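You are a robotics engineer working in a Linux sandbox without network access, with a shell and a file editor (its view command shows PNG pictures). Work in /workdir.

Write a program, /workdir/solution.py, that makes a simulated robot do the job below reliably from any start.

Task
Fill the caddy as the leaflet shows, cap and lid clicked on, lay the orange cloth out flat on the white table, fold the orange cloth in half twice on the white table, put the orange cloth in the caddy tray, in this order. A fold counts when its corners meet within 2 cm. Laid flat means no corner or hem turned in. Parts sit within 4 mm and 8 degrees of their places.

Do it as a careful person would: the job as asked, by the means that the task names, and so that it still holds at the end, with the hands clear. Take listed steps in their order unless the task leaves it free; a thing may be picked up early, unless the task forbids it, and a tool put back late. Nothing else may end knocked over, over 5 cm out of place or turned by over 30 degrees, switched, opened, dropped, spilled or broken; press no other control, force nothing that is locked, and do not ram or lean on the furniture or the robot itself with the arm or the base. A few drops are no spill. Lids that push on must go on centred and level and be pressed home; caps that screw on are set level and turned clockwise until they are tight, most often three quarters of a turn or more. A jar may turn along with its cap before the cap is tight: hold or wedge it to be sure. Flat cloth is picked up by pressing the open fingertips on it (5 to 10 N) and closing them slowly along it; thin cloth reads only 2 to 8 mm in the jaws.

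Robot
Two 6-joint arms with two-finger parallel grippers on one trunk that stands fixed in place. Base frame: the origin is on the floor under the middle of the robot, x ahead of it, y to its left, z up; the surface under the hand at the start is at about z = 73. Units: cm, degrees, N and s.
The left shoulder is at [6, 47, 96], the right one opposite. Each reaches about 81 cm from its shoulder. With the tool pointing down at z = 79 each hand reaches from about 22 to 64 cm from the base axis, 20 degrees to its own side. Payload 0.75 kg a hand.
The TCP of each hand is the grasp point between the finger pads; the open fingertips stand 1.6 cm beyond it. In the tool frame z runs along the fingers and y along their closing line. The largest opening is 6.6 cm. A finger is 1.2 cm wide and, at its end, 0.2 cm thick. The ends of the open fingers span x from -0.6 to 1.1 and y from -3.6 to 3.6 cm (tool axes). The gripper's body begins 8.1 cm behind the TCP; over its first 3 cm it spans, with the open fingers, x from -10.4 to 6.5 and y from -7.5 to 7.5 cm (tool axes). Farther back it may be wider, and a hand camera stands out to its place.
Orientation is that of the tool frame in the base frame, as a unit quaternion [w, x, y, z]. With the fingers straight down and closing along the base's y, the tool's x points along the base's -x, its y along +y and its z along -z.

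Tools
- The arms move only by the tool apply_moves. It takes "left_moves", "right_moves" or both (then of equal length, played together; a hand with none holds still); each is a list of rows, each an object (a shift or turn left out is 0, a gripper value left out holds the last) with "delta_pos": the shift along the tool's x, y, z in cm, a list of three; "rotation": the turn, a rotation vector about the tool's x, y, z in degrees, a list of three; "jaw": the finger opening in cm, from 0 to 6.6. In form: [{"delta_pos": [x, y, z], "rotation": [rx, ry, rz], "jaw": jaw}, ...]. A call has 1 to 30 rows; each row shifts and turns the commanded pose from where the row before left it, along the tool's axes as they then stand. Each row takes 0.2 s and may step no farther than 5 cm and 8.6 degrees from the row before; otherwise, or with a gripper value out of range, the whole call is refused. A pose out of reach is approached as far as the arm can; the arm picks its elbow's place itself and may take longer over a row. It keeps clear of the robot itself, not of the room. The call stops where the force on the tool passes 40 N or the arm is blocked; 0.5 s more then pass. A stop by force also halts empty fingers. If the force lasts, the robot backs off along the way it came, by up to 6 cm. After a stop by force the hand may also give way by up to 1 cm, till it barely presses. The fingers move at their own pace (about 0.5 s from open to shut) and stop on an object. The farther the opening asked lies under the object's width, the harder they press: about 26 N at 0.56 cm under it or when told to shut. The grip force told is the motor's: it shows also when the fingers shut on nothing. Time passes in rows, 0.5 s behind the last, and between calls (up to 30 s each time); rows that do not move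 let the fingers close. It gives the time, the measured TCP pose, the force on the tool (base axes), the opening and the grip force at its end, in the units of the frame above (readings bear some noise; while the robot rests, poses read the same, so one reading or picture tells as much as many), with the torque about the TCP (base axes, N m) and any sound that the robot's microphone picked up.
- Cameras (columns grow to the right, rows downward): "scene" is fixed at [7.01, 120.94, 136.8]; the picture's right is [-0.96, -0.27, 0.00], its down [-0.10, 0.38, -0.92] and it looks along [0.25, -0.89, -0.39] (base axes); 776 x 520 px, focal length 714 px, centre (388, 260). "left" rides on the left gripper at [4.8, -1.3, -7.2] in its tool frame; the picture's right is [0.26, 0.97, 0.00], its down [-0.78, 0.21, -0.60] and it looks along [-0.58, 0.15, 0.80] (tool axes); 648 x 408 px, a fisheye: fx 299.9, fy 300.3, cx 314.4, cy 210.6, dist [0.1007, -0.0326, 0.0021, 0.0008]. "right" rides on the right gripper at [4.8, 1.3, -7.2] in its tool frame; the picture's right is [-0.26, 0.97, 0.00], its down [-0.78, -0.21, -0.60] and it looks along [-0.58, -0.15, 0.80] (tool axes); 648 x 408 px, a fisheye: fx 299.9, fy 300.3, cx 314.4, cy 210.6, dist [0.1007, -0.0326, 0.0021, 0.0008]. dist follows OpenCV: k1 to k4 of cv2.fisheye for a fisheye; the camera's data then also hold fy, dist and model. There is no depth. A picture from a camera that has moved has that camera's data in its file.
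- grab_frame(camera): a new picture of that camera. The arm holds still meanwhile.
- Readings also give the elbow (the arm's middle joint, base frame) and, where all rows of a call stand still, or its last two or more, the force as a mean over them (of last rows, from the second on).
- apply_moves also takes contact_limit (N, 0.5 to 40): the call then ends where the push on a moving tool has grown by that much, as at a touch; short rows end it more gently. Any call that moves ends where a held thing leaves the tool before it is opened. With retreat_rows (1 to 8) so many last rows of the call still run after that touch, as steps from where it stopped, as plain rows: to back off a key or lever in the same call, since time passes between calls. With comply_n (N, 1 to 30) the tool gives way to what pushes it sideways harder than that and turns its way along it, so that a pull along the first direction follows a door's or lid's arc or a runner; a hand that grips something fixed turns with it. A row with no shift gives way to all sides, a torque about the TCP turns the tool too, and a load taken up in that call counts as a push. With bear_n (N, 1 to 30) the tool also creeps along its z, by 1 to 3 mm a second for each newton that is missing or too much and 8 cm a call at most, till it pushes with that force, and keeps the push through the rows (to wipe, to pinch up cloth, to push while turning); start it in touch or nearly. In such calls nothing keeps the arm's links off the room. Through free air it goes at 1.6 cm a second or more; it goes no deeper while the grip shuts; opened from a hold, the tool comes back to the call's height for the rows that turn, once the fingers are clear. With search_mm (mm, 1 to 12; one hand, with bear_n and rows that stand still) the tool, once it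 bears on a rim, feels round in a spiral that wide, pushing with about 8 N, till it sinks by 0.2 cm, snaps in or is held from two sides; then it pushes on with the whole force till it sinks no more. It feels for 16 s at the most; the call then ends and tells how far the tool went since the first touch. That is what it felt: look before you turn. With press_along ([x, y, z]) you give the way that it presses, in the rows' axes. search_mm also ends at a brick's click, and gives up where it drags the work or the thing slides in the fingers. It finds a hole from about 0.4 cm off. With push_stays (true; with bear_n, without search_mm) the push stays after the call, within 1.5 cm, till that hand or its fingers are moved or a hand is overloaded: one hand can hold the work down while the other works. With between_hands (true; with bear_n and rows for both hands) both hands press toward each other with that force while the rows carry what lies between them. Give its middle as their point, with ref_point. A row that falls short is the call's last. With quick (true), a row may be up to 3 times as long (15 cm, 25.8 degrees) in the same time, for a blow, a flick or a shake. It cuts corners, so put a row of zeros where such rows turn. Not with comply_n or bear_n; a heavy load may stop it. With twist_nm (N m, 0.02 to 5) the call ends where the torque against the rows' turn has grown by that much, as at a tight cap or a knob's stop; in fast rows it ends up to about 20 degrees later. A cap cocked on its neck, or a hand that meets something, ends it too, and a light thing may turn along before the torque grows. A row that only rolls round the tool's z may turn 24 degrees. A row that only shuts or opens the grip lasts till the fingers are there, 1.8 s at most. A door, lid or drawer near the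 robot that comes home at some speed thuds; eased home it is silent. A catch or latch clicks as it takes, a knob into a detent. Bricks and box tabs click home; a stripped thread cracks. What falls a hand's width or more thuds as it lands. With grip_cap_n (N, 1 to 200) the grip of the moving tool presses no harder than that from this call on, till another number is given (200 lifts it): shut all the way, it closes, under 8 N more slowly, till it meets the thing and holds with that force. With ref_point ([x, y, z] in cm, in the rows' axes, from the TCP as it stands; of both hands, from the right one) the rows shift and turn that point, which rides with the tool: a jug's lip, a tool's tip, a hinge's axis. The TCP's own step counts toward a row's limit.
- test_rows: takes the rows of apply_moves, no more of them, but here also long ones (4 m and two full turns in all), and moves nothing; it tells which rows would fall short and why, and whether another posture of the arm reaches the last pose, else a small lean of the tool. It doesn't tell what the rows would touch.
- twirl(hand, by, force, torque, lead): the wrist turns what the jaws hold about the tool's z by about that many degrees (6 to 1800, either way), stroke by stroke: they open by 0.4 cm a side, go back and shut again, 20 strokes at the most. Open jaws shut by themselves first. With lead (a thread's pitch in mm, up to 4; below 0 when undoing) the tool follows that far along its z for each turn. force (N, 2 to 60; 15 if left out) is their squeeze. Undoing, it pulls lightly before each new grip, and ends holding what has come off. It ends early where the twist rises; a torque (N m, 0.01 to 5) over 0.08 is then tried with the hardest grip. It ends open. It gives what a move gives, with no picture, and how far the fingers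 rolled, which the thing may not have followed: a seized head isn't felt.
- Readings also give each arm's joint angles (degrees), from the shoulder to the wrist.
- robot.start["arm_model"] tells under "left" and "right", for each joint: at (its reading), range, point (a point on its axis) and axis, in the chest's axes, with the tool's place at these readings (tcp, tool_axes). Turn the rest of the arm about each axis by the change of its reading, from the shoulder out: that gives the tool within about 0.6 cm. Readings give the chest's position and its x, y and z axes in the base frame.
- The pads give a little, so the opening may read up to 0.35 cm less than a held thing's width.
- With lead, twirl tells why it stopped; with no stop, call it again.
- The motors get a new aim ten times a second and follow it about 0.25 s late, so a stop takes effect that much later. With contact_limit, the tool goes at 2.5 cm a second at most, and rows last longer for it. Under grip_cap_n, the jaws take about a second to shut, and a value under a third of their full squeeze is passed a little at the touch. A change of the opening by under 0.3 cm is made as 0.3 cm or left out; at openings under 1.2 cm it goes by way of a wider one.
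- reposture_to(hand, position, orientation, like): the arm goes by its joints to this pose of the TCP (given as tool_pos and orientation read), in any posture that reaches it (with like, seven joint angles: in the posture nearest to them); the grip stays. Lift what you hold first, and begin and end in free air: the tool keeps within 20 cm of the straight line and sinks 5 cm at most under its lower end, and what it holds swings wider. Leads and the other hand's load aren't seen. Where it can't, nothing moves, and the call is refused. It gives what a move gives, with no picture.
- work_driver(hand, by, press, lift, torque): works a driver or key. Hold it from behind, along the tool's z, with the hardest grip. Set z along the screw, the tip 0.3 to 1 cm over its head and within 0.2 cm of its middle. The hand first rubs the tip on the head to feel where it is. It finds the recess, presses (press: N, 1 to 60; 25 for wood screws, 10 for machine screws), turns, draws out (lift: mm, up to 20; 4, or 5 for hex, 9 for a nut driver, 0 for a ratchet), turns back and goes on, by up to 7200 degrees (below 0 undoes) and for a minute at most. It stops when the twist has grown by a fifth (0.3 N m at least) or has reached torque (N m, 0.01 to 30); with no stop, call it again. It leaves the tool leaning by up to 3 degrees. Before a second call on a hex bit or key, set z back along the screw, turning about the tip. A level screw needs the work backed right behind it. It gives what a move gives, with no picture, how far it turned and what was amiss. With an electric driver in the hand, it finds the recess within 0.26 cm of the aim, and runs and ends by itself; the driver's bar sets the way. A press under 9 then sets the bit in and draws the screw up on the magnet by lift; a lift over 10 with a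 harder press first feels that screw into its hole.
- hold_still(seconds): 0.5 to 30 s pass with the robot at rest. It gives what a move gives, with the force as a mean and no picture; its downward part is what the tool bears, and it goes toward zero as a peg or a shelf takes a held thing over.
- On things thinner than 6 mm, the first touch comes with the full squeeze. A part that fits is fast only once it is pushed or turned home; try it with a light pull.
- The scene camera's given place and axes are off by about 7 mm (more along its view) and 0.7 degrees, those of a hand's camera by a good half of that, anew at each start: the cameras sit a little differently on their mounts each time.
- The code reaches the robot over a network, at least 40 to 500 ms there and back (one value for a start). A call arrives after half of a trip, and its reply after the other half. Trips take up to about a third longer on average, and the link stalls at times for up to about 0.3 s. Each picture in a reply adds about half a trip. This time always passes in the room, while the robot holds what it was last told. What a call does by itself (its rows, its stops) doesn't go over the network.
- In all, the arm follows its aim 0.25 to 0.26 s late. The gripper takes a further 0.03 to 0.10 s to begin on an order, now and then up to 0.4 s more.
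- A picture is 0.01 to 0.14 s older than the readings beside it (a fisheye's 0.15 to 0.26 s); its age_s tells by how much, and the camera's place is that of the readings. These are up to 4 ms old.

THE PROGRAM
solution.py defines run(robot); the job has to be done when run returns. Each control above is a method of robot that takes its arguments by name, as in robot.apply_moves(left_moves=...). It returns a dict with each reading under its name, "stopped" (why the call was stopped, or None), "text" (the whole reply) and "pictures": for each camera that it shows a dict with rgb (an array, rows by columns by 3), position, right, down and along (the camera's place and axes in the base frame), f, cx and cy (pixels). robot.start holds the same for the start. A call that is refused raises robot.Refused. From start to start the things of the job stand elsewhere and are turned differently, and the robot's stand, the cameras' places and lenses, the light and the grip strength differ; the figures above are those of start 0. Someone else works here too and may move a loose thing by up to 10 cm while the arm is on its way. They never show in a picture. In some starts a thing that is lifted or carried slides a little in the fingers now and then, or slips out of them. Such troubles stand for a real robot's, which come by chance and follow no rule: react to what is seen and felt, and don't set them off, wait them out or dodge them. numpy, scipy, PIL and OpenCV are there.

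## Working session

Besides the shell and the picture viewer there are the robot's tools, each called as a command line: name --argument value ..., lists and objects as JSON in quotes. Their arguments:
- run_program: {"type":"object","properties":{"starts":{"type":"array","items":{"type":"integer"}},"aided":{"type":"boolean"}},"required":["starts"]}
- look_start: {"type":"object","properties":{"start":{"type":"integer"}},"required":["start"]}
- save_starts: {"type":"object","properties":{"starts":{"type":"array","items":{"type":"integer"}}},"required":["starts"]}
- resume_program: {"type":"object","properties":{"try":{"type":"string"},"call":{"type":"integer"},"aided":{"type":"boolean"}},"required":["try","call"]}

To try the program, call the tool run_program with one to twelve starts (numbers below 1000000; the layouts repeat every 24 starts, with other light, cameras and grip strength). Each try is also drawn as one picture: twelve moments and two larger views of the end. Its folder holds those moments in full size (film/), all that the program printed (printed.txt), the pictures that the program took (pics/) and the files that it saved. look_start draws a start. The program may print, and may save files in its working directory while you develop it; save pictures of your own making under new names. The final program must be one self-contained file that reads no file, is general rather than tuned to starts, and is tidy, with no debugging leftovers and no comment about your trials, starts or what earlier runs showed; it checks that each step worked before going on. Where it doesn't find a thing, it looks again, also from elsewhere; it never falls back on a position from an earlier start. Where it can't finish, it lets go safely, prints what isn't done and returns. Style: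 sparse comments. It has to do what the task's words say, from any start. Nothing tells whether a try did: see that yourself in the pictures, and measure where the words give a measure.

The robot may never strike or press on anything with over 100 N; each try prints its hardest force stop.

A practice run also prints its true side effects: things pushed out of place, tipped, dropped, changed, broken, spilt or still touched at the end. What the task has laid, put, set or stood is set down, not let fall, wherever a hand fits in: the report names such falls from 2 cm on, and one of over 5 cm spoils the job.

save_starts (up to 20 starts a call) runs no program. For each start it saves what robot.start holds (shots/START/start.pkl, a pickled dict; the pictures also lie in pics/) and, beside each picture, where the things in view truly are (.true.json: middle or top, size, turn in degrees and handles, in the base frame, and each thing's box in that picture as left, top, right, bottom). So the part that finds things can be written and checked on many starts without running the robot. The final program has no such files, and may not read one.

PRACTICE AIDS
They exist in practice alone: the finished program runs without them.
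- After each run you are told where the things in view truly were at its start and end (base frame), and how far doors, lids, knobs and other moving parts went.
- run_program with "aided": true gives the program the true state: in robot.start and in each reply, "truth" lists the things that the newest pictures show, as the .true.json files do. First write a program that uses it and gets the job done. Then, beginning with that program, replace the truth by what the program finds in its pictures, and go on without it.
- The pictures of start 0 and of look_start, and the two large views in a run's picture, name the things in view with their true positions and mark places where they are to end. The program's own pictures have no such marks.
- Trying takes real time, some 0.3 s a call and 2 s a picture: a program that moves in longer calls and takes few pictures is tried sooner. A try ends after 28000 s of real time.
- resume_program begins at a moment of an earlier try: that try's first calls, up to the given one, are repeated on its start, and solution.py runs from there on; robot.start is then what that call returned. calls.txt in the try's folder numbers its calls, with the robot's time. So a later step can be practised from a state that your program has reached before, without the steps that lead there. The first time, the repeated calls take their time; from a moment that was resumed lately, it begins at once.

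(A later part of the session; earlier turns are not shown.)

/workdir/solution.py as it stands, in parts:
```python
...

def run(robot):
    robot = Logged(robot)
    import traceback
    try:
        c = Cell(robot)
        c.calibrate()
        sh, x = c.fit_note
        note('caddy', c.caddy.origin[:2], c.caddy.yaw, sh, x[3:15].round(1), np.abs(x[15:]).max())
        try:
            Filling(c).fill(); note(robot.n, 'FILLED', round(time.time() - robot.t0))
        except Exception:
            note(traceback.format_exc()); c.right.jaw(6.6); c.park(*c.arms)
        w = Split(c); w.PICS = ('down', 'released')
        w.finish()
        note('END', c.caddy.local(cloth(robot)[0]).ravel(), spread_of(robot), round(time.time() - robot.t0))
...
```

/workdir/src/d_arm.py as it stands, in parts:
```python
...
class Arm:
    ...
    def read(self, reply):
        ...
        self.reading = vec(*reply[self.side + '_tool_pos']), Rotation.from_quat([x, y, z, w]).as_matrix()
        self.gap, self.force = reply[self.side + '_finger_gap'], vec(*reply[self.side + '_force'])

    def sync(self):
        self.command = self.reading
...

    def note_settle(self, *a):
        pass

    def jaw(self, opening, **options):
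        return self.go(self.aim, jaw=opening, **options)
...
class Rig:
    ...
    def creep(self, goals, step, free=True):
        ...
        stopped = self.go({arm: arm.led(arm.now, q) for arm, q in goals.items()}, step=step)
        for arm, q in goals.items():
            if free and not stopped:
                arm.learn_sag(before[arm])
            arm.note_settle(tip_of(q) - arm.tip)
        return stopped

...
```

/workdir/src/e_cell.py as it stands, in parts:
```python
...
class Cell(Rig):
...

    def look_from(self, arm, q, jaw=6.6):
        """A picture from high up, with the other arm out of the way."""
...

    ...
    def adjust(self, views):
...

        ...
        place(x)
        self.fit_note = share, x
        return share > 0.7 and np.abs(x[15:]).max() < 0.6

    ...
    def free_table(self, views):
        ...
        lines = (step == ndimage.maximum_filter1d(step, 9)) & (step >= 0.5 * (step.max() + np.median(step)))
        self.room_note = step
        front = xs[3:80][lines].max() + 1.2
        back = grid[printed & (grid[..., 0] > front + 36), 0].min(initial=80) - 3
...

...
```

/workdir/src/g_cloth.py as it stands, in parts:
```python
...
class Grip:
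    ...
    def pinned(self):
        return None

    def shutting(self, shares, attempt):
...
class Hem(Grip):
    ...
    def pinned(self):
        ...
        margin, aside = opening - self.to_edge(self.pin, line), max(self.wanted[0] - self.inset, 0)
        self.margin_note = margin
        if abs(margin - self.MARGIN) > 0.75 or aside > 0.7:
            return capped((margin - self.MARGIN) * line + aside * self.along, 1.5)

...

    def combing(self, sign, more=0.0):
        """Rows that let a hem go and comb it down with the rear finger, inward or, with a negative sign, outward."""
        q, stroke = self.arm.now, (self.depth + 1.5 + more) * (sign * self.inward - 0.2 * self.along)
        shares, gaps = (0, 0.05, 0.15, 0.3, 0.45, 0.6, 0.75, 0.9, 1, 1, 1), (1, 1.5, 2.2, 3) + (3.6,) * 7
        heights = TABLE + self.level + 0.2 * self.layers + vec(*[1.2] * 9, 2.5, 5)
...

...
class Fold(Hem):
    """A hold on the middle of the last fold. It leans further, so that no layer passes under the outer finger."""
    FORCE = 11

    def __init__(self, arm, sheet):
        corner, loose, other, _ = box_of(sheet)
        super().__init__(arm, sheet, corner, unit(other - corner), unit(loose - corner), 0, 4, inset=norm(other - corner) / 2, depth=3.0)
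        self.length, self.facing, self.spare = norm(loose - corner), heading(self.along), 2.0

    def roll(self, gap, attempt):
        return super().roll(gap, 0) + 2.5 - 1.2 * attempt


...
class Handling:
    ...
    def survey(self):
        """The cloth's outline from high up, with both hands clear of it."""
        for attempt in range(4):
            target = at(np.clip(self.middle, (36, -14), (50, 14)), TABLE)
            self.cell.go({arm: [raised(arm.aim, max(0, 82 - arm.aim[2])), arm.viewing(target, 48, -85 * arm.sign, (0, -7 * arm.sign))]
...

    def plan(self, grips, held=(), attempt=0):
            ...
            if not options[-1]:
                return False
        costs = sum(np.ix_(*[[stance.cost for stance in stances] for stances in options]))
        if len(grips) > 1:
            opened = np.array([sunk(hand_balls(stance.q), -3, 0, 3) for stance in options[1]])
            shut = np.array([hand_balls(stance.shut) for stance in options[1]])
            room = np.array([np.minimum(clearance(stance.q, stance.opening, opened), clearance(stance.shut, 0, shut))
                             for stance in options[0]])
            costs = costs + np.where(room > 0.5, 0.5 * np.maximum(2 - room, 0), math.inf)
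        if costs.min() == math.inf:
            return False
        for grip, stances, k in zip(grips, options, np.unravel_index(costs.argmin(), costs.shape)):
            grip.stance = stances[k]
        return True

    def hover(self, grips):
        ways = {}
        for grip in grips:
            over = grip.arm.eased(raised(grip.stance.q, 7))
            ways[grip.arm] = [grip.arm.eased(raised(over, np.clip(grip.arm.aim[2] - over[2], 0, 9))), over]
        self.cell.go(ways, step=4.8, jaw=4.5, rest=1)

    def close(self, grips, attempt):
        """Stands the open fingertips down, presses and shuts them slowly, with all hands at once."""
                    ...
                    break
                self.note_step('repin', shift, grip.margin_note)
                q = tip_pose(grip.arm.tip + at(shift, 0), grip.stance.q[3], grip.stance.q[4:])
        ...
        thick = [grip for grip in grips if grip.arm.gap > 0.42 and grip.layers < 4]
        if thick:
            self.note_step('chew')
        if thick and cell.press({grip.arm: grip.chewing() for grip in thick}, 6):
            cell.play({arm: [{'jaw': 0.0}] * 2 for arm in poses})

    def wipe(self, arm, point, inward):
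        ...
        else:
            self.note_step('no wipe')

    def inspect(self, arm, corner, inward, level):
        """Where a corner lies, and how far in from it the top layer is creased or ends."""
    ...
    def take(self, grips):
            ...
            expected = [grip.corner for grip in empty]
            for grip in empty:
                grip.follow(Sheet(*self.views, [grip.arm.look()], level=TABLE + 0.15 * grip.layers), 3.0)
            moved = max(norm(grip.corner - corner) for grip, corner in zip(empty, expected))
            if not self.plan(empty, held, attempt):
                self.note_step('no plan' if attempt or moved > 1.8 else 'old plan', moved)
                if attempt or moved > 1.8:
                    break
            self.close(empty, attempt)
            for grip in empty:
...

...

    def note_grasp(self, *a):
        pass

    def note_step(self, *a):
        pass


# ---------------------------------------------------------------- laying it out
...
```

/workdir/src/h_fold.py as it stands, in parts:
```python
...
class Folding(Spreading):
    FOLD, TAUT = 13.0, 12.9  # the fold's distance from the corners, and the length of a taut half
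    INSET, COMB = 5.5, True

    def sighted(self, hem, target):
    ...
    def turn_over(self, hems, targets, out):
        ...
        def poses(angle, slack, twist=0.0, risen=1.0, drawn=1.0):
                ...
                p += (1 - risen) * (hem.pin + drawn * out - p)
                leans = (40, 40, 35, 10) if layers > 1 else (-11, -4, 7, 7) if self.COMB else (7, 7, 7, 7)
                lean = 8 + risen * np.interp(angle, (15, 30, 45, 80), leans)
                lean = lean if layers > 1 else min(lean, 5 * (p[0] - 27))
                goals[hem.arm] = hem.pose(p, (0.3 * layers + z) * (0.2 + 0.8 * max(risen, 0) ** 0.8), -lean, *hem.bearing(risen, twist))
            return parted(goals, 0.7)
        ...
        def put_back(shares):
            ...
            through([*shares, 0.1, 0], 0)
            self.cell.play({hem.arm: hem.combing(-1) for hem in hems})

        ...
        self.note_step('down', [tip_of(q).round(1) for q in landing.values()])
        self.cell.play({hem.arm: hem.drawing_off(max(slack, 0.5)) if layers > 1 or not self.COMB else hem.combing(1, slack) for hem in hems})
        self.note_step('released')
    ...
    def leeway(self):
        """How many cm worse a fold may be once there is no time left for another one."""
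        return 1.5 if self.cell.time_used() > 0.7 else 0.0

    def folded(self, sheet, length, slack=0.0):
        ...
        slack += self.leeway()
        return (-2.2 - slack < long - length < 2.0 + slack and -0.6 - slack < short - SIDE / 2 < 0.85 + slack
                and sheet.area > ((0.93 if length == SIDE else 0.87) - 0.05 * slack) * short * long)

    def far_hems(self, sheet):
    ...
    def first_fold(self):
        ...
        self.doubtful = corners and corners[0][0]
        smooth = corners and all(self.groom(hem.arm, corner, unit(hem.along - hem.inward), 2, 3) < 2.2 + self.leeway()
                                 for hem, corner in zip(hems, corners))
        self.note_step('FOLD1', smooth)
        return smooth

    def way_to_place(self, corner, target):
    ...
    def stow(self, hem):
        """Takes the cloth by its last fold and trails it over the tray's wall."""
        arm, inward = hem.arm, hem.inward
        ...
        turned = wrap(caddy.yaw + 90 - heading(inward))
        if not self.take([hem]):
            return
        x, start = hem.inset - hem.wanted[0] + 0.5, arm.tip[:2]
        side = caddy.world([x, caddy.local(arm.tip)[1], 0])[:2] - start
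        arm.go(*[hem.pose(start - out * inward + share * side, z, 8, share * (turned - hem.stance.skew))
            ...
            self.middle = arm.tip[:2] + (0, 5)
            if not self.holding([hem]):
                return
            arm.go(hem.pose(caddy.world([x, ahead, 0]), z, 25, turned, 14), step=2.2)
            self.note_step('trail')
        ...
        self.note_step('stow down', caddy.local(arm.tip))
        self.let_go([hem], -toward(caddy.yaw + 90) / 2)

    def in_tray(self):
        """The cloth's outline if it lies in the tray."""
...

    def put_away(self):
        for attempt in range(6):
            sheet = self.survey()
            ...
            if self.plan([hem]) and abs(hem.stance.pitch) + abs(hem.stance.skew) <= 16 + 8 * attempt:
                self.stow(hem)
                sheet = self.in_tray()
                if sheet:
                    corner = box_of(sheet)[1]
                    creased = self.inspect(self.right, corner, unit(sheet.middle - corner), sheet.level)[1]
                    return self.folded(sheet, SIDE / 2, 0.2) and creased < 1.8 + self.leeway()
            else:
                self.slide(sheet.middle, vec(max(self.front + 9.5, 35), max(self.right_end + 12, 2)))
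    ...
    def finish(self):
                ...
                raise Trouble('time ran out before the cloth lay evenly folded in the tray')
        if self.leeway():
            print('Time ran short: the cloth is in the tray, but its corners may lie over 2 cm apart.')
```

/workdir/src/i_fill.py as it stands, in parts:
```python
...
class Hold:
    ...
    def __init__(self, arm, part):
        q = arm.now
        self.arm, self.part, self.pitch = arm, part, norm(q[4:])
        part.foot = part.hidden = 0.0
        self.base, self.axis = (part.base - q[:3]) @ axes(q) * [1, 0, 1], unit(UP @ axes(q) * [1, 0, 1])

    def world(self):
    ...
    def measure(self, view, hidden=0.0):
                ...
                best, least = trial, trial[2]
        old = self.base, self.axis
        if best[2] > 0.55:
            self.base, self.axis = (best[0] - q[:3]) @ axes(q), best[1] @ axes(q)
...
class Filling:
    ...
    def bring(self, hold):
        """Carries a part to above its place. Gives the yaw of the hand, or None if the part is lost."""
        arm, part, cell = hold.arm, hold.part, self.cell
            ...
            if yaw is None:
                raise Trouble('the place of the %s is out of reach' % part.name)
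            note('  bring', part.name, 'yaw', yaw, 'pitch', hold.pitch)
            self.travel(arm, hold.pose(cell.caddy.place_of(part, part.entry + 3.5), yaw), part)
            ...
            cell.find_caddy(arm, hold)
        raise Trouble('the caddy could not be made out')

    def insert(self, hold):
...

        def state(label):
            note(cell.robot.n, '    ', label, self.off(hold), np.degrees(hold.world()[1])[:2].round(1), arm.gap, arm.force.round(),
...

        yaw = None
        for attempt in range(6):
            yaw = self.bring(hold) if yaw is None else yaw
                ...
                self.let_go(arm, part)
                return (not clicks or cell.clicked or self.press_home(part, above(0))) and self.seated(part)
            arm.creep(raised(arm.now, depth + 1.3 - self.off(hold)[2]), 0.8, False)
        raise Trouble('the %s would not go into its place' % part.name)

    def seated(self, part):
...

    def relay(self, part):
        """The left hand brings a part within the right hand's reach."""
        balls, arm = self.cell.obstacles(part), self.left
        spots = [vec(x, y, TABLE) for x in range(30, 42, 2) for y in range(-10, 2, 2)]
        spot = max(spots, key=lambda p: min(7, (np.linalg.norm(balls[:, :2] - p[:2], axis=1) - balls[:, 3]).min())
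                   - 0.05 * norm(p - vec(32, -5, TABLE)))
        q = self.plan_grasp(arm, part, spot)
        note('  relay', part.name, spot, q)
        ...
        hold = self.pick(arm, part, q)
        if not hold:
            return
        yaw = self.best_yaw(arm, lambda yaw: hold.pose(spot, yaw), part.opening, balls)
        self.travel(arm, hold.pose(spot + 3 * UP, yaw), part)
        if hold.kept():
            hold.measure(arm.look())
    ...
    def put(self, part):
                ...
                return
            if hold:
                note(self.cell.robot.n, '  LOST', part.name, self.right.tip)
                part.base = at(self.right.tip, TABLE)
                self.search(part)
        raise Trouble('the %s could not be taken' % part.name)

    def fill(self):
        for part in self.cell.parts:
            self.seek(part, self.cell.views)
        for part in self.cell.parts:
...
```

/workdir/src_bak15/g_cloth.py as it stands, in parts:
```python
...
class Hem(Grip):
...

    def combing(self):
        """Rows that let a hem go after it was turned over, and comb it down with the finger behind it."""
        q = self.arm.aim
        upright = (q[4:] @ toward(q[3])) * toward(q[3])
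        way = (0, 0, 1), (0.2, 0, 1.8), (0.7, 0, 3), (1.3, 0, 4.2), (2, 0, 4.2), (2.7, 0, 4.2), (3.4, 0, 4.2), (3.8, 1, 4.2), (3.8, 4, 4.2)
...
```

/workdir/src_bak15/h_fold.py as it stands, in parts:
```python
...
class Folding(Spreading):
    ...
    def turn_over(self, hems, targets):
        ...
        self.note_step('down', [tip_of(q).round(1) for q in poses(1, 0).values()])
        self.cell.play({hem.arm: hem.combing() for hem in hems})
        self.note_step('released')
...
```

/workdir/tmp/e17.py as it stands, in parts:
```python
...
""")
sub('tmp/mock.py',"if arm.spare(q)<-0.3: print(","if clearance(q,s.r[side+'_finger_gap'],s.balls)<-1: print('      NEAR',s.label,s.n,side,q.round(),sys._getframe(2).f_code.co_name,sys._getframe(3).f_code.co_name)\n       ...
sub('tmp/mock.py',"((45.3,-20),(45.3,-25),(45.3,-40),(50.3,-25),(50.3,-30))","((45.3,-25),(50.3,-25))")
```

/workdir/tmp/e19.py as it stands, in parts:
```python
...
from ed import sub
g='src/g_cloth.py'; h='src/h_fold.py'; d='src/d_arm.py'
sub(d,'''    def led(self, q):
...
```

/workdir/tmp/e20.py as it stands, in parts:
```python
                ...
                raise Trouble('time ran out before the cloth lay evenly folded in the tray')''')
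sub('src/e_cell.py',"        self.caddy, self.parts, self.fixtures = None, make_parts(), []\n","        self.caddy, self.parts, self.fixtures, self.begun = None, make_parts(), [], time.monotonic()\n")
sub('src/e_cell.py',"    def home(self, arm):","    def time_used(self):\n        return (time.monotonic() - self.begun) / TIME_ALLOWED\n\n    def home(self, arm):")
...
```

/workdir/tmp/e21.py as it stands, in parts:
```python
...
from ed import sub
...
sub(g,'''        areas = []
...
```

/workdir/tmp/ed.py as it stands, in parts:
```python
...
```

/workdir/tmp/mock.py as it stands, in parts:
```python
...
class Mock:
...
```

```bash
cd /workdir; cat > tmp/e21final.py <<'E'
import sys,ast,glob,re
sys.path.insert(0,'tmp')
from ed import sub
G,H,I,E,D='src/g_cloth.py','src/h_fold.py','src/i_fill.py','src/e_cell.py','src/d_arm.py'
# stow grip
sub(G,'''    """A hold on the middle of the last fold. It leans further, so that no layer passes under the outer finger."""
    FORCE = 11
''','''    """A hold on the middle of the last fold, deep enough for all layers to rise between the fingers."""
    MARGIN = 0.85
''')
sub(G,'inset=norm(other - corner) / 2, depth=3.0)','inset=norm(other - corner) / 2, depth=3.7)')
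sub(G,'''heading(self.along), 2.0

    def roll(self, gap, attempt):
        return super().roll(gap, 0) + 2.5 - 1.2 * attempt
''','''heading(self.along), 2.0
''')
sub(G,'''    def combing(self, sign, more=0.0):
        """Rows that let a hem go and comb it down with the rear finger, inward or, with a negative sign, outward."""
        q, stroke = self.arm.now, (self.depth + 1.5 + more) * (sign * self.inward - 0.2 * self.along)
''','''    def combing(self):
        """Rows that let a hem go and comb it down outward with the rear finger."""
        q, stroke = self.arm.now, -(self.depth + 1.5) * (self.inward + 0.2 * self.along)
''')
sub(H,'hem.combing(-1)','hem.combing()')
sub(H,'''    FOLD, TAUT = 13.0, 12.9  # the fold's distance from the corners, and the length of a taut half
    INSET, COMB = 5.5, True
''','''    FOLD, TAUT = 13.0, 12.9  # the fold's distance from the corners, and the length of a taut half
    INSET = 5.5
''')
sub(H,'''                leans = (40, 40, 35, 10) if layers > 1 else (-11, -4, 7, 7) if self.COMB else (7, 7, 7, 7)
                lean = 8 + risen * np.interp(angle, (15, 30, 45, 80), leans)
                lean = lean if layers > 1 else min(lean, 5 * (p[0] - 27))
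''','''                lean = 8 + risen * np.interp(angle, (30, 45, 80), (40, 35, 10)) if layers > 1 else min(8 + 7 * risen, 5 * (p[0] - 27))
''')
sub(H,' if layers > 1 or not self.COMB else hem.combing(1, slack) for hem',' for hem')
sub(H,'''        """How many cm worse a fold may be once there is no time left for another one."""
        return 1.5 if self.cell.time_used() > 0.7 else 0.0
''','''        """How many cm worse a fold may be as the time for another one runs out."""
        return float(np.interp(self.cell.time_used(), (0.35, 0.5, 0.68, 0.72), (0, 0.4, 0.4, 1.5)))
''')
sub(H,'''        return (-2.2 - slack < long - length < 2.0 + slack and -0.6 - slack < short - SIDE / 2 < 0.85 + slack
                and sheet.area > ((0.93 if length == SIDE else 0.87) - 0.05 * slack) * short * long)
''','''        least, full = (0.55, 0.95) if length == SIDE else (-1.5, 0.915)
        return (least - 2 * slack < long - length < 2.0 + slack and -0.6 - slack < short - SIDE / 2 < 0.85 + slack
                and sheet.area > (full - 0.06 * slack) * short * long)
''')
sub(H,'''        self.note_step('FOLD1', smooth)
        return smooth
''','')
sub(H,'''        smooth = corners and all(self.groom(hem.arm, corner, unit(hem.along - hem.inward), 2, 3) < 2.2 + self.leeway()
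                                 for hem, corner in zip(hems, corners))
''','''        return corners and all(self.groom(hem.arm, corner, unit(hem.along - hem.inward), 2, 3) < 2.2 + self.leeway()
                               for hem, corner in zip(hems, corners))
''')
sub(H,'''        """Takes the cloth by its last fold and trails it over the tray's wall."""''','''        """Takes the cloth by its last fold and trails it over the tray's wall. Tells whether all layers were in the grip."""''')
sub(H,'''        if not self.take([hem]):
            return
        x, start = hem.inset - hem.wanted[0] + 0.5, arm.tip[:2]
''','''        if not self.take([hem]):
            return False
        x, start, even = hem.inset - hem.wanted[0] + 0.5, arm.tip[:2], arm.gap > 0.6
''')
sub(H,'''            if not self.holding([hem]):
                return
''','''            if not self.holding([hem]):
                return False
''')
sub(H,'''        self.let_go([hem], -toward(caddy.yaw + 90) / 2)
''','''        self.let_go([hem], -toward(caddy.yaw + 90) / 2)
        return even
''')
sub(H,'''    def put_away(self):
''','''    def good_enough(self, sheet, even):
        """Whether the cloth in the tray may stay there."""
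        corner = box_of(sheet)[1]
        creased = self.inspect(self.right, corner, unit(sheet.middle - corner), sheet.level)[1]
        neat = self.folded(sheet, SIDE / 2, 0.2) and creased < (2.0 if even else 1.2) + self.leeway()
        if self.cell.time_used() > 0.6 and not (neat and self.leeway() < 0.5):
            print('Time ran short: the cloth is in the tray, but its corners may lie over 2 cm apart.')
            return True
        return neat

    def put_away(self):
''')
sub(H,'''                self.stow(hem)
                sheet = self.in_tray()
                if sheet:
                    corner = box_of(sheet)[1]
                    creased = self.inspect(self.right, corner, unit(sheet.middle - corner), sheet.level)[1]
                    return self.folded(sheet, SIDE / 2, 0.2) and creased < 1.8 + self.leeway()
''','''                even = self.stow(hem)
                sheet = self.in_tray()
                if sheet:
                    return self.good_enough(sheet, even)
''')
sub(H,'''        if self.leeway():
            print('Time ran short: the cloth is in the tray, but its corners may lie over 2 cm apart.')
''','')
sub(G,'''        for attempt in range(4):
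            target = at(np.clip(self.middle''','''        if self.cell.time_used() > 1:
            raise Trouble('time ran out')
        for attempt in range(4):
            target = at(np.clip(self.middle''')
sub(G,'''        if thick:
            self.note_step('chew')
''','')
sub(G,'''        else:
            self.note_step('no wipe')
''','')
sub(G,'''            if not self.plan(empty, held, attempt):
                self.note_step('no plan' if attempt or moved > 1.8 else 'old plan', moved)
                if attempt or moved > 1.8:
                    break
''','''            if not self.plan(empty, held, attempt) and (attempt or moved > 1.8):
                break
''')
sub(G,'''            for grip in empty:
                self.note_grasp(grip, attempt)
''','')
sub(G,'''
    def note_grasp(self, *a):
        pass

    def note_step(self, *a):
        pass
''','')
sub(G,'        self.margin_note = margin\n','')
sub(E,'        self.fit_note = share, x\n','')
sub(E,'        self.room_note = step\n','')
sub(D,'''    def note_settle(self, *a):
        pass

''','')
sub(D,'''        for arm, q in goals.items():
            if free and not stopped:
                arm.learn_sag(before[arm])
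            arm.note_settle(tip_of(q) - arm.tip)
''','''        for arm in goals if free and not stopped else ():
            arm.learn_sag(before[arm])
''')
sub(D,'''vec(*reply[self.side + '_force'])
''','''vec(*reply[self.side + '_force'])
        self.squeeze = reply[self.side + '_grasp_force']
''')
sub(D,"self.gap, self.force = reply[self.side + '_finger_gap'], vec(*reply[self.side + '_force'])\n        self.squeeze = reply[self.side + '_grasp_force']\n","self.gap, self.squeeze = reply[self.side + '_finger_gap'], reply[self.side + '_grasp_force']\n") if not re.search(r'\.force\b',re.sub(r'.*(note\(|self\.gap, self\.force).*','',''.join(open(f).read() for f in glob.glob('src/*.py')))) else print('force kept')
sub(E,'''    def look_from(self''','''    def release(self):
        """Lowers what a hand still holds till it touches, and lets it go."""
        for arm in self.arms:
            if arm.squeeze > 5 and arm.gap > 0.07:
                arm.go(raised(arm.aim, TABLE + 0.5 - arm.tip[2]), step=1, contact_limit=10)
                arm.jaw(min(6.6, arm.gap + 1.5), rest=2)

    def look_from(self''')
# parts
sub(I,'''        q = arm.now
        self.arm, self.part, self.pitch = arm, part, norm(q[4:])
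        part.foot = part.hidden = 0.0
        self.base, self.axis = (part.base - q[:3]) @ axes(q) * [1, 0, 1], unit(UP @ axes(q) * [1, 0, 1])
''','''        self.arm, self.part, self.pitch = arm, part, norm(arm.now[4:])
        part.foot = part.hidden = 0.0
        self.taken_at(part.base)

    def taken_at(self, base):
        q = self.arm.now
        self.base, self.axis = (base - q[:3]) @ axes(q) * [1, 0, 1], unit(UP @ axes(q) * [1, 0, 1])
''')
sub(I,'        old = self.base, self.axis\n','')
sub(I,'''                raise Trouble('the place of the %s is out of reach' % part.name)
''','''                return None
''')
sub(I,'''        raise Trouble('the caddy could not be made out')
''','''        return None
''')
sub(I,'Gives the yaw of the hand, or None if the part is lost.','Gives the yaw of the hand, or None if that failed.')
s=open(I).read(); a=s.index('        def state(label):'); b=s.index('        yaw = None\n        for attempt in range(6)'); open(I,'w').write(s[:a]+s[b:])
sub(I,'''                return (not clicks or cell.clicked or self.press_home(part, above(0))) and self.seated(part)
''','''                if not clicks or cell.clicked or self.press_home(part, above(0)):
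                    return self.seated(part)
                if not self.grip_again(hold, yaw):
                    return False
                arm.creep(raised(arm.now, depth + 1.3), 0.8, False)
                continue
''')
sub(I,'''        raise Trouble('the %s would not go into its place' % part.name)
''','''        return False

    def grip_again(self, hold, yaw):
        """Takes hold of a lid or cap that rests on its place without having clicked."""
        arm, part = hold.arm, hold.part
        rest = self.cell.caddy.place_of(part, part.seat + 0.3)
        q = tip_pose(rest + part.grip * UP, yaw, hold.pitch * toward(yaw))
        arm.go(raised(q, part.height + 1.2), jaw=part.opening, rest=1)
        view, fit = arm.look(), (rest, UP)
        for _ in range(2):
            *fit, share = part.fit(view, *fit, [0.6, 0.6, 0.3, 5, 5, 0.1])
        if share < 0.35 or norm(fit[0] - rest) > 1.8:
            return False
        q[:2] += (fit[0] - rest)[:2]
        arm.settle(raised(q, part.height), 0.3, 1)
        arm.settle(q, 0.2, 1)
        arm.jaw(0, rest=2)
        hold.taken_at(at(fit[0], rest[2]))
        if not hold.kept():
            self.let_go(arm, part)
        return hold.kept()
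''')
sub(I,'''        if not hold:
            return
        yaw = self.best_yaw(arm, lambda yaw: hold.pose(spot, yaw), part.opening, balls)
        self.travel(arm, hold.pose(spot + 3 * UP, yaw), part)
''','''        if hold:
            self.set_down(hold, spot)

    def set_down(self, hold, spot):
        arm, part = hold.arm, hold.part
        yaw = self.best_yaw(arm, lambda yaw: hold.pose(spot, yaw), part.opening, self.cell.obstacles(part))
        yaw = arm.azimuth(spot) if yaw is None else yaw
        self.travel(arm, hold.pose(spot + 3 * UP, yaw), part)
''')
sub(I,'''        balls, arm = self.cell.obstacles(part), self.left
        spots = [vec(x, y, TABLE) for x in range(30, 42, 2) for y in range(-10, 2, 2)]
        spot = max(spots, key=lambda p: min(7, (np.linalg.norm(balls[:, :2] - p[:2], axis=1) - balls[:, 3]).min())
                   - 0.05 * norm(p - vec(32, -5, TABLE)))
''','''        arm, spot = self.left, self.free_spot(part)
''')
sub(I,'''    def relay(self, part):
''','''    def free_spot(self, part):
        """A clear place on the table that both hands reach."""
        balls = self.cell.obstacles(part)
        return max((vec(x, y, TABLE) for x in range(30, 42, 2) for y in range(-10, 2, 2)),
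                   key=lambda p: min(7, (np.linalg.norm(balls[:, :2] - p[:2], axis=1) - balls[:, 3]).min())
                   - 0.05 * norm(p - vec(32, -5, TABLE)))

    def relay(self, part):
''')
sub(I,'''            if hold:
                note(self.cell.robot.n, '  LOST', part.name, self.right.tip)
''','''            if hold and hold.kept():
                self.set_down(hold, self.free_spot(part))
            elif hold:
''')
sub(I,"could not be taken' % part.name","could not be put in its place' % part.name")
open(H,'a').write('''

def run(robot):
    cell, undone = Cell(robot), ['the caddy is not filled', 'the cloth does not lie folded in the tray']
    try:
        cell.calibrate()
        Filling(cell).fill()
        undone.pop(0)
        Folding(cell).finish()
    except Exception as trouble:
        print('Not done: %s (%s).' % (' and '.join(undone), trouble))
        cell.release()
    cell.park(*cell.arms)
''')
for f in glob.glob('src/*.py'):
    s=open(f).read(); L=s.split('\n'); drop=set()
    for n in ast.walk(ast.parse(s)):
        if isinstance(n,ast.Expr) and isinstance(n.value,ast.Call):
            name=getattr(n.value.func,'id',None) or getattr(n.value.func,'attr',None)
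            if name in ('note','note_step','state'): drop|=set(range(n.lineno-1,n.end_lineno))
    open(f,'w').write('\n'.join(l for k,l in enumerate(L) if k not in drop))
E
python tmp/e21final.py && cat > mkfinal.sh <<'E'
#!/bin/bash
cd /workdir; cat src/[a-e]_*.py src/i_fill.py src/f_sheet.py src/g_cloth.py src/h_fold.py | sed "s/^TIME_ALLOWED = 24000/TIME_ALLOWED = $1/" > solution.py; python3 -m py_compile solution.py && rm -rf __pycache__ && wc -l solution.py
E
chmod +x mkfinal.sh; ./mkfinal.sh 5200; grep -n "note\|robot\.n\b\|truth\|\.heard\|COMB\|open(" solution.py; cat tmp/dev.py tmp/again.py tmp/t204.py; sed -n '/def insert/,/def grip_again/p' solution.py
```

```text
2314 solution.py
867:        self.heard, self.clicked = '', False
895:        self.heard = ''
898:            self.heard += reply['text']
import sys,glob,json,pickle,os
sys.path.insert(0,'/workdir/tmp')
from mont import mont
for _f in sorted(glob.glob('/workdir/src/[a-z]_*.py')): exec(compile(open(_f).read(),_f,'exec'))
np.set_printoptions(precision=2,suppress=True,linewidth=170)
def pic(run,n,cam):
    c=json.load(open(f'{run}/pics/{n:03d}_{cam}.json')); c['rgb']=cv2.imread(f'{run}/pics/{n:03d}_{cam}.png')[:,:,::-1]; return c
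def log(run):
    f=open(run+'/log.pkl','rb');o=[]
    while True:
        try:o.append(pickle.load(f))
        except Exception: return o
def shots(run,cam=None):
    """(n,cam,picture,last readings,truth) for each picture of a run"""
    files=sorted(glob.glob(run+'/pics/*.png'),key=lambda f:int(os.path.basename(f).split('_')[0]));o=[];last=None
    js=[(f,json.load(open(f[:-3]+'json'))) for f in files]; k=0
    for e in log(run):
        r=e[3]
        if 'left_tool_pos' in r: last=r
        for c,p in (r.get('pictures') or {}).items():
            m=[i for i,(f,j) in enumerate(js) if f.endswith(c+'.png') and np.allclose(j['position'],p['position']) and j['age_s']==p['age_s']]
            if not m: continue
            f=js.pop(m[0])[0]
            if cam and c!=cam: continue
            o.append((int(os.path.basename(f).split('_')[0]),c,dict(p,rgb=cv2.imread(f)[:,:,::-1]),last,{t['name']:t for t in r.get('truth',[])}))
    return o
def canvas(v,sc=1.5,g=0.75):
    return cv2.resize(np.clip((v.rgb[:,:,::-1]/255.)**g*290,0,255).astype(np.uint8),None,fx=sc,fy=sc,interpolation=cv2.INTER_CUBIC)
def dots(im,px,sc=1.5,col=(0,255,0),r=1):
    for q in np.reshape(px,(-1,2)):
        if np.all(np.abs(q)<5000): cv2.circle(im,tuple(np.int32(((q+.5)*sc-.5)*16)),int(r*16),col,-1,cv2.LINE_AA,4)
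def gn(res,x,its=3,c=1.0,nrob=None):
    x=np.array(x,float)
    for _ in range(its):
        r=res(x);J=np.column_stack([(res(x+1e-4*e)-r)/1e-4 for e in np.eye(len(x))]);d=np.zeros(len(x))
        for _ in range(6):
            m=r+J@d;w=1/(1+(m/c)**2)
            if nrob is not None:w[nrob:]=1
            H=J.T@(w[:,None]*J);d=-np.linalg.solve(H,J.T@(w*r))
        x=x+d
    return x,res(x),np.sqrt(np.diag(np.linalg.inv(H)))
def views_of(run, cams=('left','right'), aided_cal=True):
    """views of a run with the calibration redone from the true caddy"""
    class R0: pass
    L=log(run); rb=R0(); rb.start=L[0][3]; rig=Rig(rb); out=[]; done=set()
    for n,cam,p,r,T in shots(run):
        if cam not in cams: continue
        arm=getattr(rig,cam); arm.read(r); v=arm.placed(View(p)); v.n=n; v.cam=cam; v.T=T
        if cam not in done and 'caddy tray' in T and (cam=='right' or n>0):
            t=T['caddy tray']; cad=Caddy(t['top'][:2],t['yaw']+90); b=v.R,v.p
            if cad.locate(v,v.tool_p,1.0,3.5,8)[0]>0.45: arm.correct(v); arm.shift*=0; done.add(cam)
            else: v.R,v.p=b
        out.append(v)
    return out
def plan_pic(v,x=(18,72),y=(-35,45),cell=0.2):
    g=np.stack(np.meshgrid(np.arange(x[1],x[0],-cell),np.arange(y[1],y[0],-cell),indexing='ij'),-1)
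    px=v.pixels(np.dstack([g,np.full(g.shape[:2],73.2)]))
    im=sample(v.rgb/v.white*210,px)*(0.3+0.7*v.sees(px))[...,None]
    return np.ascontiguousarray(np.clip(im,0,255).astype(np.uint8)[:,:,::-1]), lambda p:np.stack([(y[1]-np.asarray(p)[...,1])/cell,(x[1]-np.asarray(p)[...,0])/cell],-1)
def resumed_views(run, state):
    """views of a resumed run, placed with the calibration in a state file"""
    st=pickle.load(open(state,'rb')); arms={}
    for side in ('left','right'):
        a=object.__new__(Arm); vars(a).update(st['arms'][side]); a.mount=object.__new__(Mount); vars(a.mount).update(st['mounts'][side]); arms[side]=a
    out=[]
    for n,cam,p,r,T in shots(run):
        if cam=='scene' or r is None: continue
        a=arms[cam]; a.read(r); v=a.placed(View(p)); v.n=n; v.cam=cam; v.T=T; v.gap=a.gap; out.append(v)
    return out
import sys; sys.path.insert(0,'/workdir/tmp')
from dev import *
class Again:
    class Refused(Exception): pass
    def __init__(s,d):
        s.L=log(d); s.n=0; s.d=d
        files=sorted([f for f in glob.glob(d+'/pics/*.png') if not os.path.basename(f).startswith('000')],key=lambda f:int(os.path.basename(f).split('_')[0]))
        G=[e for e in s.L if e[1]=='grab_frame']
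        s.files=dict(zip([e[0] for e in G],files))
        s.start=dict(s.L[0][3]); s.start['pictures']={c:dict(p,rgb=cv2.imread(f'{d}/pics/000_{c}.png')[:,:,::-1]) for c,p in s.start['pictures'].items()}
    def __getattr__(s,name):
        def call(**kw):
            s.n+=1; e=s.L[s.n]
            if e[1]!=name: raise SystemExit('diverged at %d %s %s'%(s.n,e[1],name))
            r=dict(e[3])
            if name=='grab_frame': r['pictures']={c:dict(p,rgb=cv2.imread(s.files[s.n])[:,:,::-1]) for c,p in r['pictures'].items()}
            return r
        return call
from again import *
import dev; dev.note=print
rb=Again('runs/062_start204'); c=Cell(rb); c.calibrate(); F=Filling(c)
def stub(tin,views):
    print(tin.find_lying(views,F.on_table))
    for v in views: print(v.p.round(), tin.find_lying([v],F.on_table))
    pickle.dump((c.caddy.origin,c.caddy.yaw),open('tmp/cad204.pkl','wb'))
    arm=c.right; tin_=tin
    mid,ax=tin.find_lying(views,F.on_table); balls=c.obstacles(tin); spot=c.caddy.world([0,0,2.9])
    for v in views:
        for s in (1,-1): print('   yellow',s,tin.match(v,v.mask('yellow'),mid+2.1*s*ax,-s*ax), round(float((v.p-mid)@ax*s),1))
    for up in (ax,-ax):
      for lean in (32,22):
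        for way in (1,-1):
            q=tip_pose(mid-0.2*up-0.8*UP,arm.yaw_at(mid,heading(way*up)),-lean*up[:2]); pitch=way*(65-lean)
            print(up.round(1),lean,way,q.round(),round(arm.spare(q),1),round(clearance(q,6.2,balls),1),F.best_yaw(arm,lambda yaw:tip_pose(spot,yaw,pitch*toward(yaw)),6.2,balls))
    away=ax*np.sign(ax[:2]@toward(arm.azimuth(mid))); q=arm.viewing(mid-9*away,24,arm.yaw_at(mid,heading(away))); print(q,arm.spare(q))
    raise SystemExit
F.stand_up=stub; F.fill()
    def insert(self, hold):
        """Lowers a part into its place and presses it home. Tells whether it got there."""
        arm, part, cell = hold.arm, hold.part, self.cell
        depth, clicks = part.entry - part.seat, part.name != part.socket
        short = max(depth - 1.3, 0.1)

        def above(height):
            return hold.pose(cell.caddy.place_of(part, part.seat + height), yaw, cell.caddy.R[:, 2])

        def inside():
            return self.off(hold)[2] < short + 0.45 + 0.17 * min(attempt, 2) and norm(self.off(hold)[:2]) < 0.9 and hold.kept()

        yaw = None
        for attempt in range(6):
            yaw = self.bring(hold) if yaw is None else yaw
            if yaw is None:
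                return False
            arm.settle(above(depth + 1.0), 0.3, 2)
            if not hold.kept():
                return False
            if not self.sight_caddy(hold, 0.4):
                yaw = None
                continue
            if norm(self.off(hold)[:2]) > 0.5:
                arm.settle(above(depth + 1.0), 0.2, 2)
                self.sight_caddy(hold, 0.4)
            arm.settle(above(depth + 0.4), 0.1)
            cell.clicked = False
            arm.creep(above(short), 0.3, False)
            if not inside() and not cell.clicked:
                if not arm.press(9, rest=4, search_mm=3 + attempt // 2):
                    arm.unload()
            if inside() and not clicks and self.off(hold)[2] > 0.6:
                arm.creep(raised(arm.now, 0.1 - self.off(hold)[2]), 0.5, False)
            elif inside() and clicks and not cell.clicked:
                arm.creep(raised(arm.now, -0.9 - self.off(hold)[2]), 0.3, False)
                arm.unload()
            if inside() and not cell.clicked:
                hold.measure(arm.look(), 0 if clicks else depth - self.off(hold)[2])
            if cell.clicked or self.off(hold)[2] < 1.2 and inside():
                self.let_go(arm, part)
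                if not clicks or cell.clicked or self.press_home(part, above(0)):
                    return self.seated(part)
                if not self.grip_again(hold, yaw):
                    return False
                arm.creep(raised(arm.now, depth + 1.3), 0.8, False)
                continue
            arm.creep(raised(arm.now, depth + 1.3 - self.off(hold)[2]), 0.8, False)
        return False

    def grip_again(self, hold, yaw):
```

```bash
cd /workdir; python - <<'E'
import sys; sys.path.insert(0,'tmp')
from ed import sub
D='src/d_arm.py'
sub(D,"self.heard, self.clicked = '', False","self.clicked = False")
sub(D,"        self.heard = ''\n","")
sub(D,"            self.heard += reply['text']\n","")
sub('src/i_fill.py',"arm.go(raised(q, part.height + 1.2), jaw=part.opening, rest=1)","arm.go(raised(q, part.height + 1.2), jaw=2 * part.radius + 1.4, rest=1)")
sub('tmp/mock.py',"s.n=0; s.worst","s.n=0; s.worst")
E
./mkfinal.sh 5200
cat > tmp/names.py <<'E'
import ast,builtins,symtable,re
s=open('solution.py').read(); g={}; exec(compile(s,'s','exec'),g)
def walk(t):
    for y in t.get_symbols():
        if y.is_global() and y.is_referenced() and y.get_name() not in g and not hasattr(builtins,y.get_name()): print('undefined',y.get_name(),t.get_name())
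        if t.get_type()=='function' and y.is_local() and y.is_assigned() and not y.is_referenced() and y.get_name()!='_' and not any(y.get_name() in c.get_identifiers() for c in t.get_children()): print('unused',y.get_name(),t.get_name())
    for c in t.get_children(): walk(c)
walk(symtable.symtable(s,'s','exec'))
T=ast.parse(s)
for n in ast.walk(T):
    if isinstance(n,(ast.FunctionDef,ast.ClassDef)) and len(re.findall(r'\b%s\b'%n.name,s))<2: print('dead',n.name)
loads={n.attr for n in ast.walk(T) if isinstance(n,ast.Attribute) and isinstance(n.ctx,ast.Load)}
print('stored only',{n.attr for n in ast.walk(T) if isinstance(n,ast.Attribute) and isinstance(n.ctx,ast.Store)}-loads)
print([k+1 for k,l in enumerate(s.split('\n')) if len(l)>140])
E
python tmp/names.py
cat > tmp/t221.py <<'E'
from again import *
rb=Again('runs/063_start221'); c=Cell(rb); c.calibrate(); F=Filling(c); real=F.grip_again
def stub(hold,yaw):
    print('grip again at',rb.n); last=dict(rb.L[rb.n][3]); looks=[e for e in rb.L[:rb.n] if e[1]=='grab_frame'][-1]
    class Fake:
        def apply_moves(s,**kw): return dict(last,stopped=None,text='',right_finger_gap=4.62)
        def grab_frame(s,**kw): return dict(pictures={k:dict(p,rgb=cv2.imread(rb.files[looks[0]])[:,:,::-1]) for k,p in looks[3]['pictures'].items()})
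    c.robot=Fake(); fit=hold.part.fit; hold.part.fit=lambda *a,**k:(*fit(*a,**k)[:2],0.6)
    print(real(hold,yaw),hold.base,hold.axis); hold.part.fit=fit
    F.set_down(hold,F.free_spot(hold.part)); print('set down',hold.part.base); c.right.squeeze=20; c.release(); print('released'); raise SystemExit
F.grip_again=stub; F.fill()
E
(cd /workdir; timeout 80 python tmp/t221.py 2>&1 | tail -8) & (timeout 80 python tmp/mock.py 1 2>&1 | tail -22 | cut -c1-220); wait
```

```text
2312 solution.py
undefined y top
undefined x top
undefined z top
unused corners __init__
unused plate __init__
unused foot __init__
unused x __init__
unused y __init__
unused top __init__
unused edges locate
unused shade locate
unused root locate
unused a outline
unused size fit
unused at_base edges
unused at_axis edges
unused colour find
unused r find
unused other_mask find
unused inward parted
unused lean parted
unused lead led
unused span in_steps
unused steps go
unused jaws go
unused k play
unused caddy obstacles
unused middle stand_up
unused up stand_up
unused axis seated
unused points __init__
unused n __init__
unused along __init__
unused q shutting
unused actual shutting
unused q chewing
unused q combing
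unused stroke combing
unused upward drawing_off
unused yaw pose
unused line pose
unused actual opening
unused target survey
unused opened plan
unused shut plan
unused shares close
unused grip pairs
unused y abreast
unused poses carry
unused share turn_over
unused way through
unused side stow
stored only set()
[]
grip again at 63
False [0.73 0.   1.63] [-0.47  0.01 -0.88]
set down [ 59.46 -25.34  73.  ]
released
      NEAR fold2 104 left [ 35.  19.  77.   1.   0. -48.] turn_over second_fold
      NEAR fold2 104 left [ 35.  19.  77.   1.   0. -48.] turn_over second_fold
      NEAR fold2 104 left [ 35.  19.  77.   1.   0. -48.] turn_over second_fold
      NEAR fold2 104 left [ 35.  19.  77.   1.   0. -48.] turn_over second_fold
      NEAR fold2 104 left [ 35.  19.  77.   1.   0. -48.] turn_over second_fold
      NEAR fold2 104 left [ 35.  20.  78.   1.   0. -48.] turn_over second_fold
      NEAR fold2 104 left [ 35.  21.  78.   1.   0. -48.] turn_over second_fold
      NEAR fold2 104 left [ 35.  22.  78.   1.   0. -48.] turn_over second_fold
      NEAR fold2 104 left [ 35.  23.  78.   1.   0. -48.] turn_over second_fold
      NEAR fold2 104 left [ 35.  24.  78.   1.   0. -48.] turn_over second_fold
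    True []
    slide [35.  2.]
    False []
    {'': [6.1, 9.0, 1.2, 9.0], 'survey': [0.8, 5.6, 17.9, 9.0], 'tri': [1.3, 3.5, 17.0, 3.1], 'fold1': [1.1, -0.7, 21.5, 1.3], 'slide': [3.9, 4.6, 12.5, 9.0], 'fold2': [1.2, -2.0, 48.3, 9.0], 'stow': [0.3, 2.9, 28.7, 7.5
tray 50.3 -30 y 1.0
   tri [] [array([54., 26.]), array([35.,  8.])] 46
   flat True True []
    slide [39.  11.5]
    True []
    slide [39.3  2. ]
    False []
    {'': [6.1, 9.0, 1.2, 9.0], 'survey': [0.7, 6.8, 7.5, 9.0], 'tri': [0.7, 1.7, 28.0, 4.0], 'fold1': [1.1, 2.7, 29.1, 1.6], 'slide': [1.4, 9.0, 12.6, 9.0], 'fold2': [0.3, 0.6, 48.2, 9.0], 'stow': [-0.1, 2.8, 28.7, 8.4]}
```

```bash
cd /workdir; grep -n "^    [A-Z_, ]* = .* for \|^[A-Z_, ]* = .* for " solution.py | cut -c1-150; cat > tmp/t204b.py <<'E'
from again import *
rb=Again('runs/063_start204'); c=Cell(rb); c.calibrate(); F=Filling(c)
def stub(tin,views):
    print(tin.find_lying(views,F.on_table)); ims=[]
    for v in views:
        px=v.pixels(vec(50.8,-25.5,75.4)); m=v.mask('purple')&v.clear
        if v.sees(px[None])[0]:
            x,y=np.int32(px); sl=np.s_[max(y-50,0):y+50,max(x-60,0):x+60]
            a=cv2.resize(v.rgb[sl][:,:,::-1],(480,400)); b=cv2.resize(np.uint8(np.dstack([m[sl],v.mask('yellow')[sl],m[sl]]))*255,(480,400),interpolation=0); ims.append(np.vstack([a,b]))
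    cv2.imwrite('tmp/m.png',np.hstack(ims)); raise SystemExit
F.stand_up=stub; F.fill()
E
timeout 60 python tmp/t204b.py
```

```text
225:KNUCKLE = [(x, y, z) for y in (0.6, 2.9) for x, z in
None
[ WARN:0@5.792] global loadsave.cpp:1063 imwrite_ Unsupported depth image for selected encoder is fallbacked to CV_8U.
```

View /workdir/tmp/m.png

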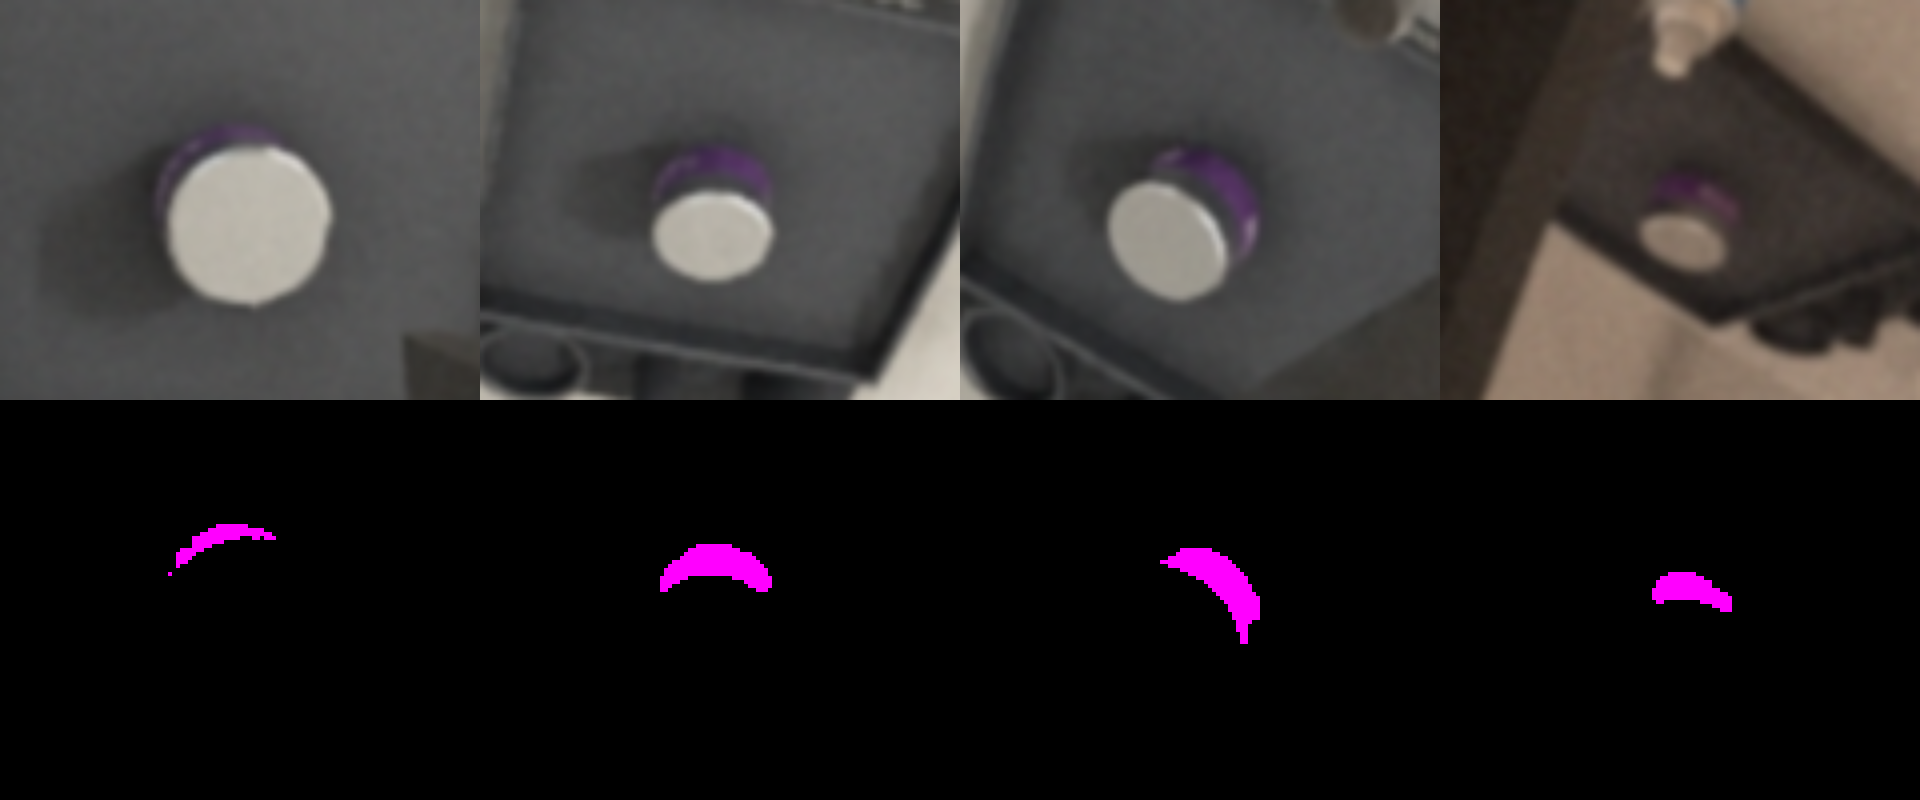

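```bash
cd /workdir; ./mkfinal.sh 5400; cp solution.py tested_5400.py; grep -n "^TIME_ALLOWED" solution.py; tail -16 solution.py
```

```text
2312 solution.py
14:TIME_ALLOWED = 5400  # seconds of real time
        while not (self.first_fold() and self.second_fold() and self.put_away()):
            if self.cell.time_used() > 0.85:
                raise Trouble('time ran out before the cloth lay evenly folded in the tray')


def run(robot):
    cell, undone = Cell(robot), ['the caddy is not filled', 'the cloth does not lie folded in the tray']
    try:
        cell.calibrate()
        Filling(cell).fill()
        undone.pop(0)
        Folding(cell).finish()
    except Exception as trouble:
        print('Not done: %s (%s).' % (' and '.join(undone), trouble))
        cell.release()
    cell.park(*cell.arms)
```

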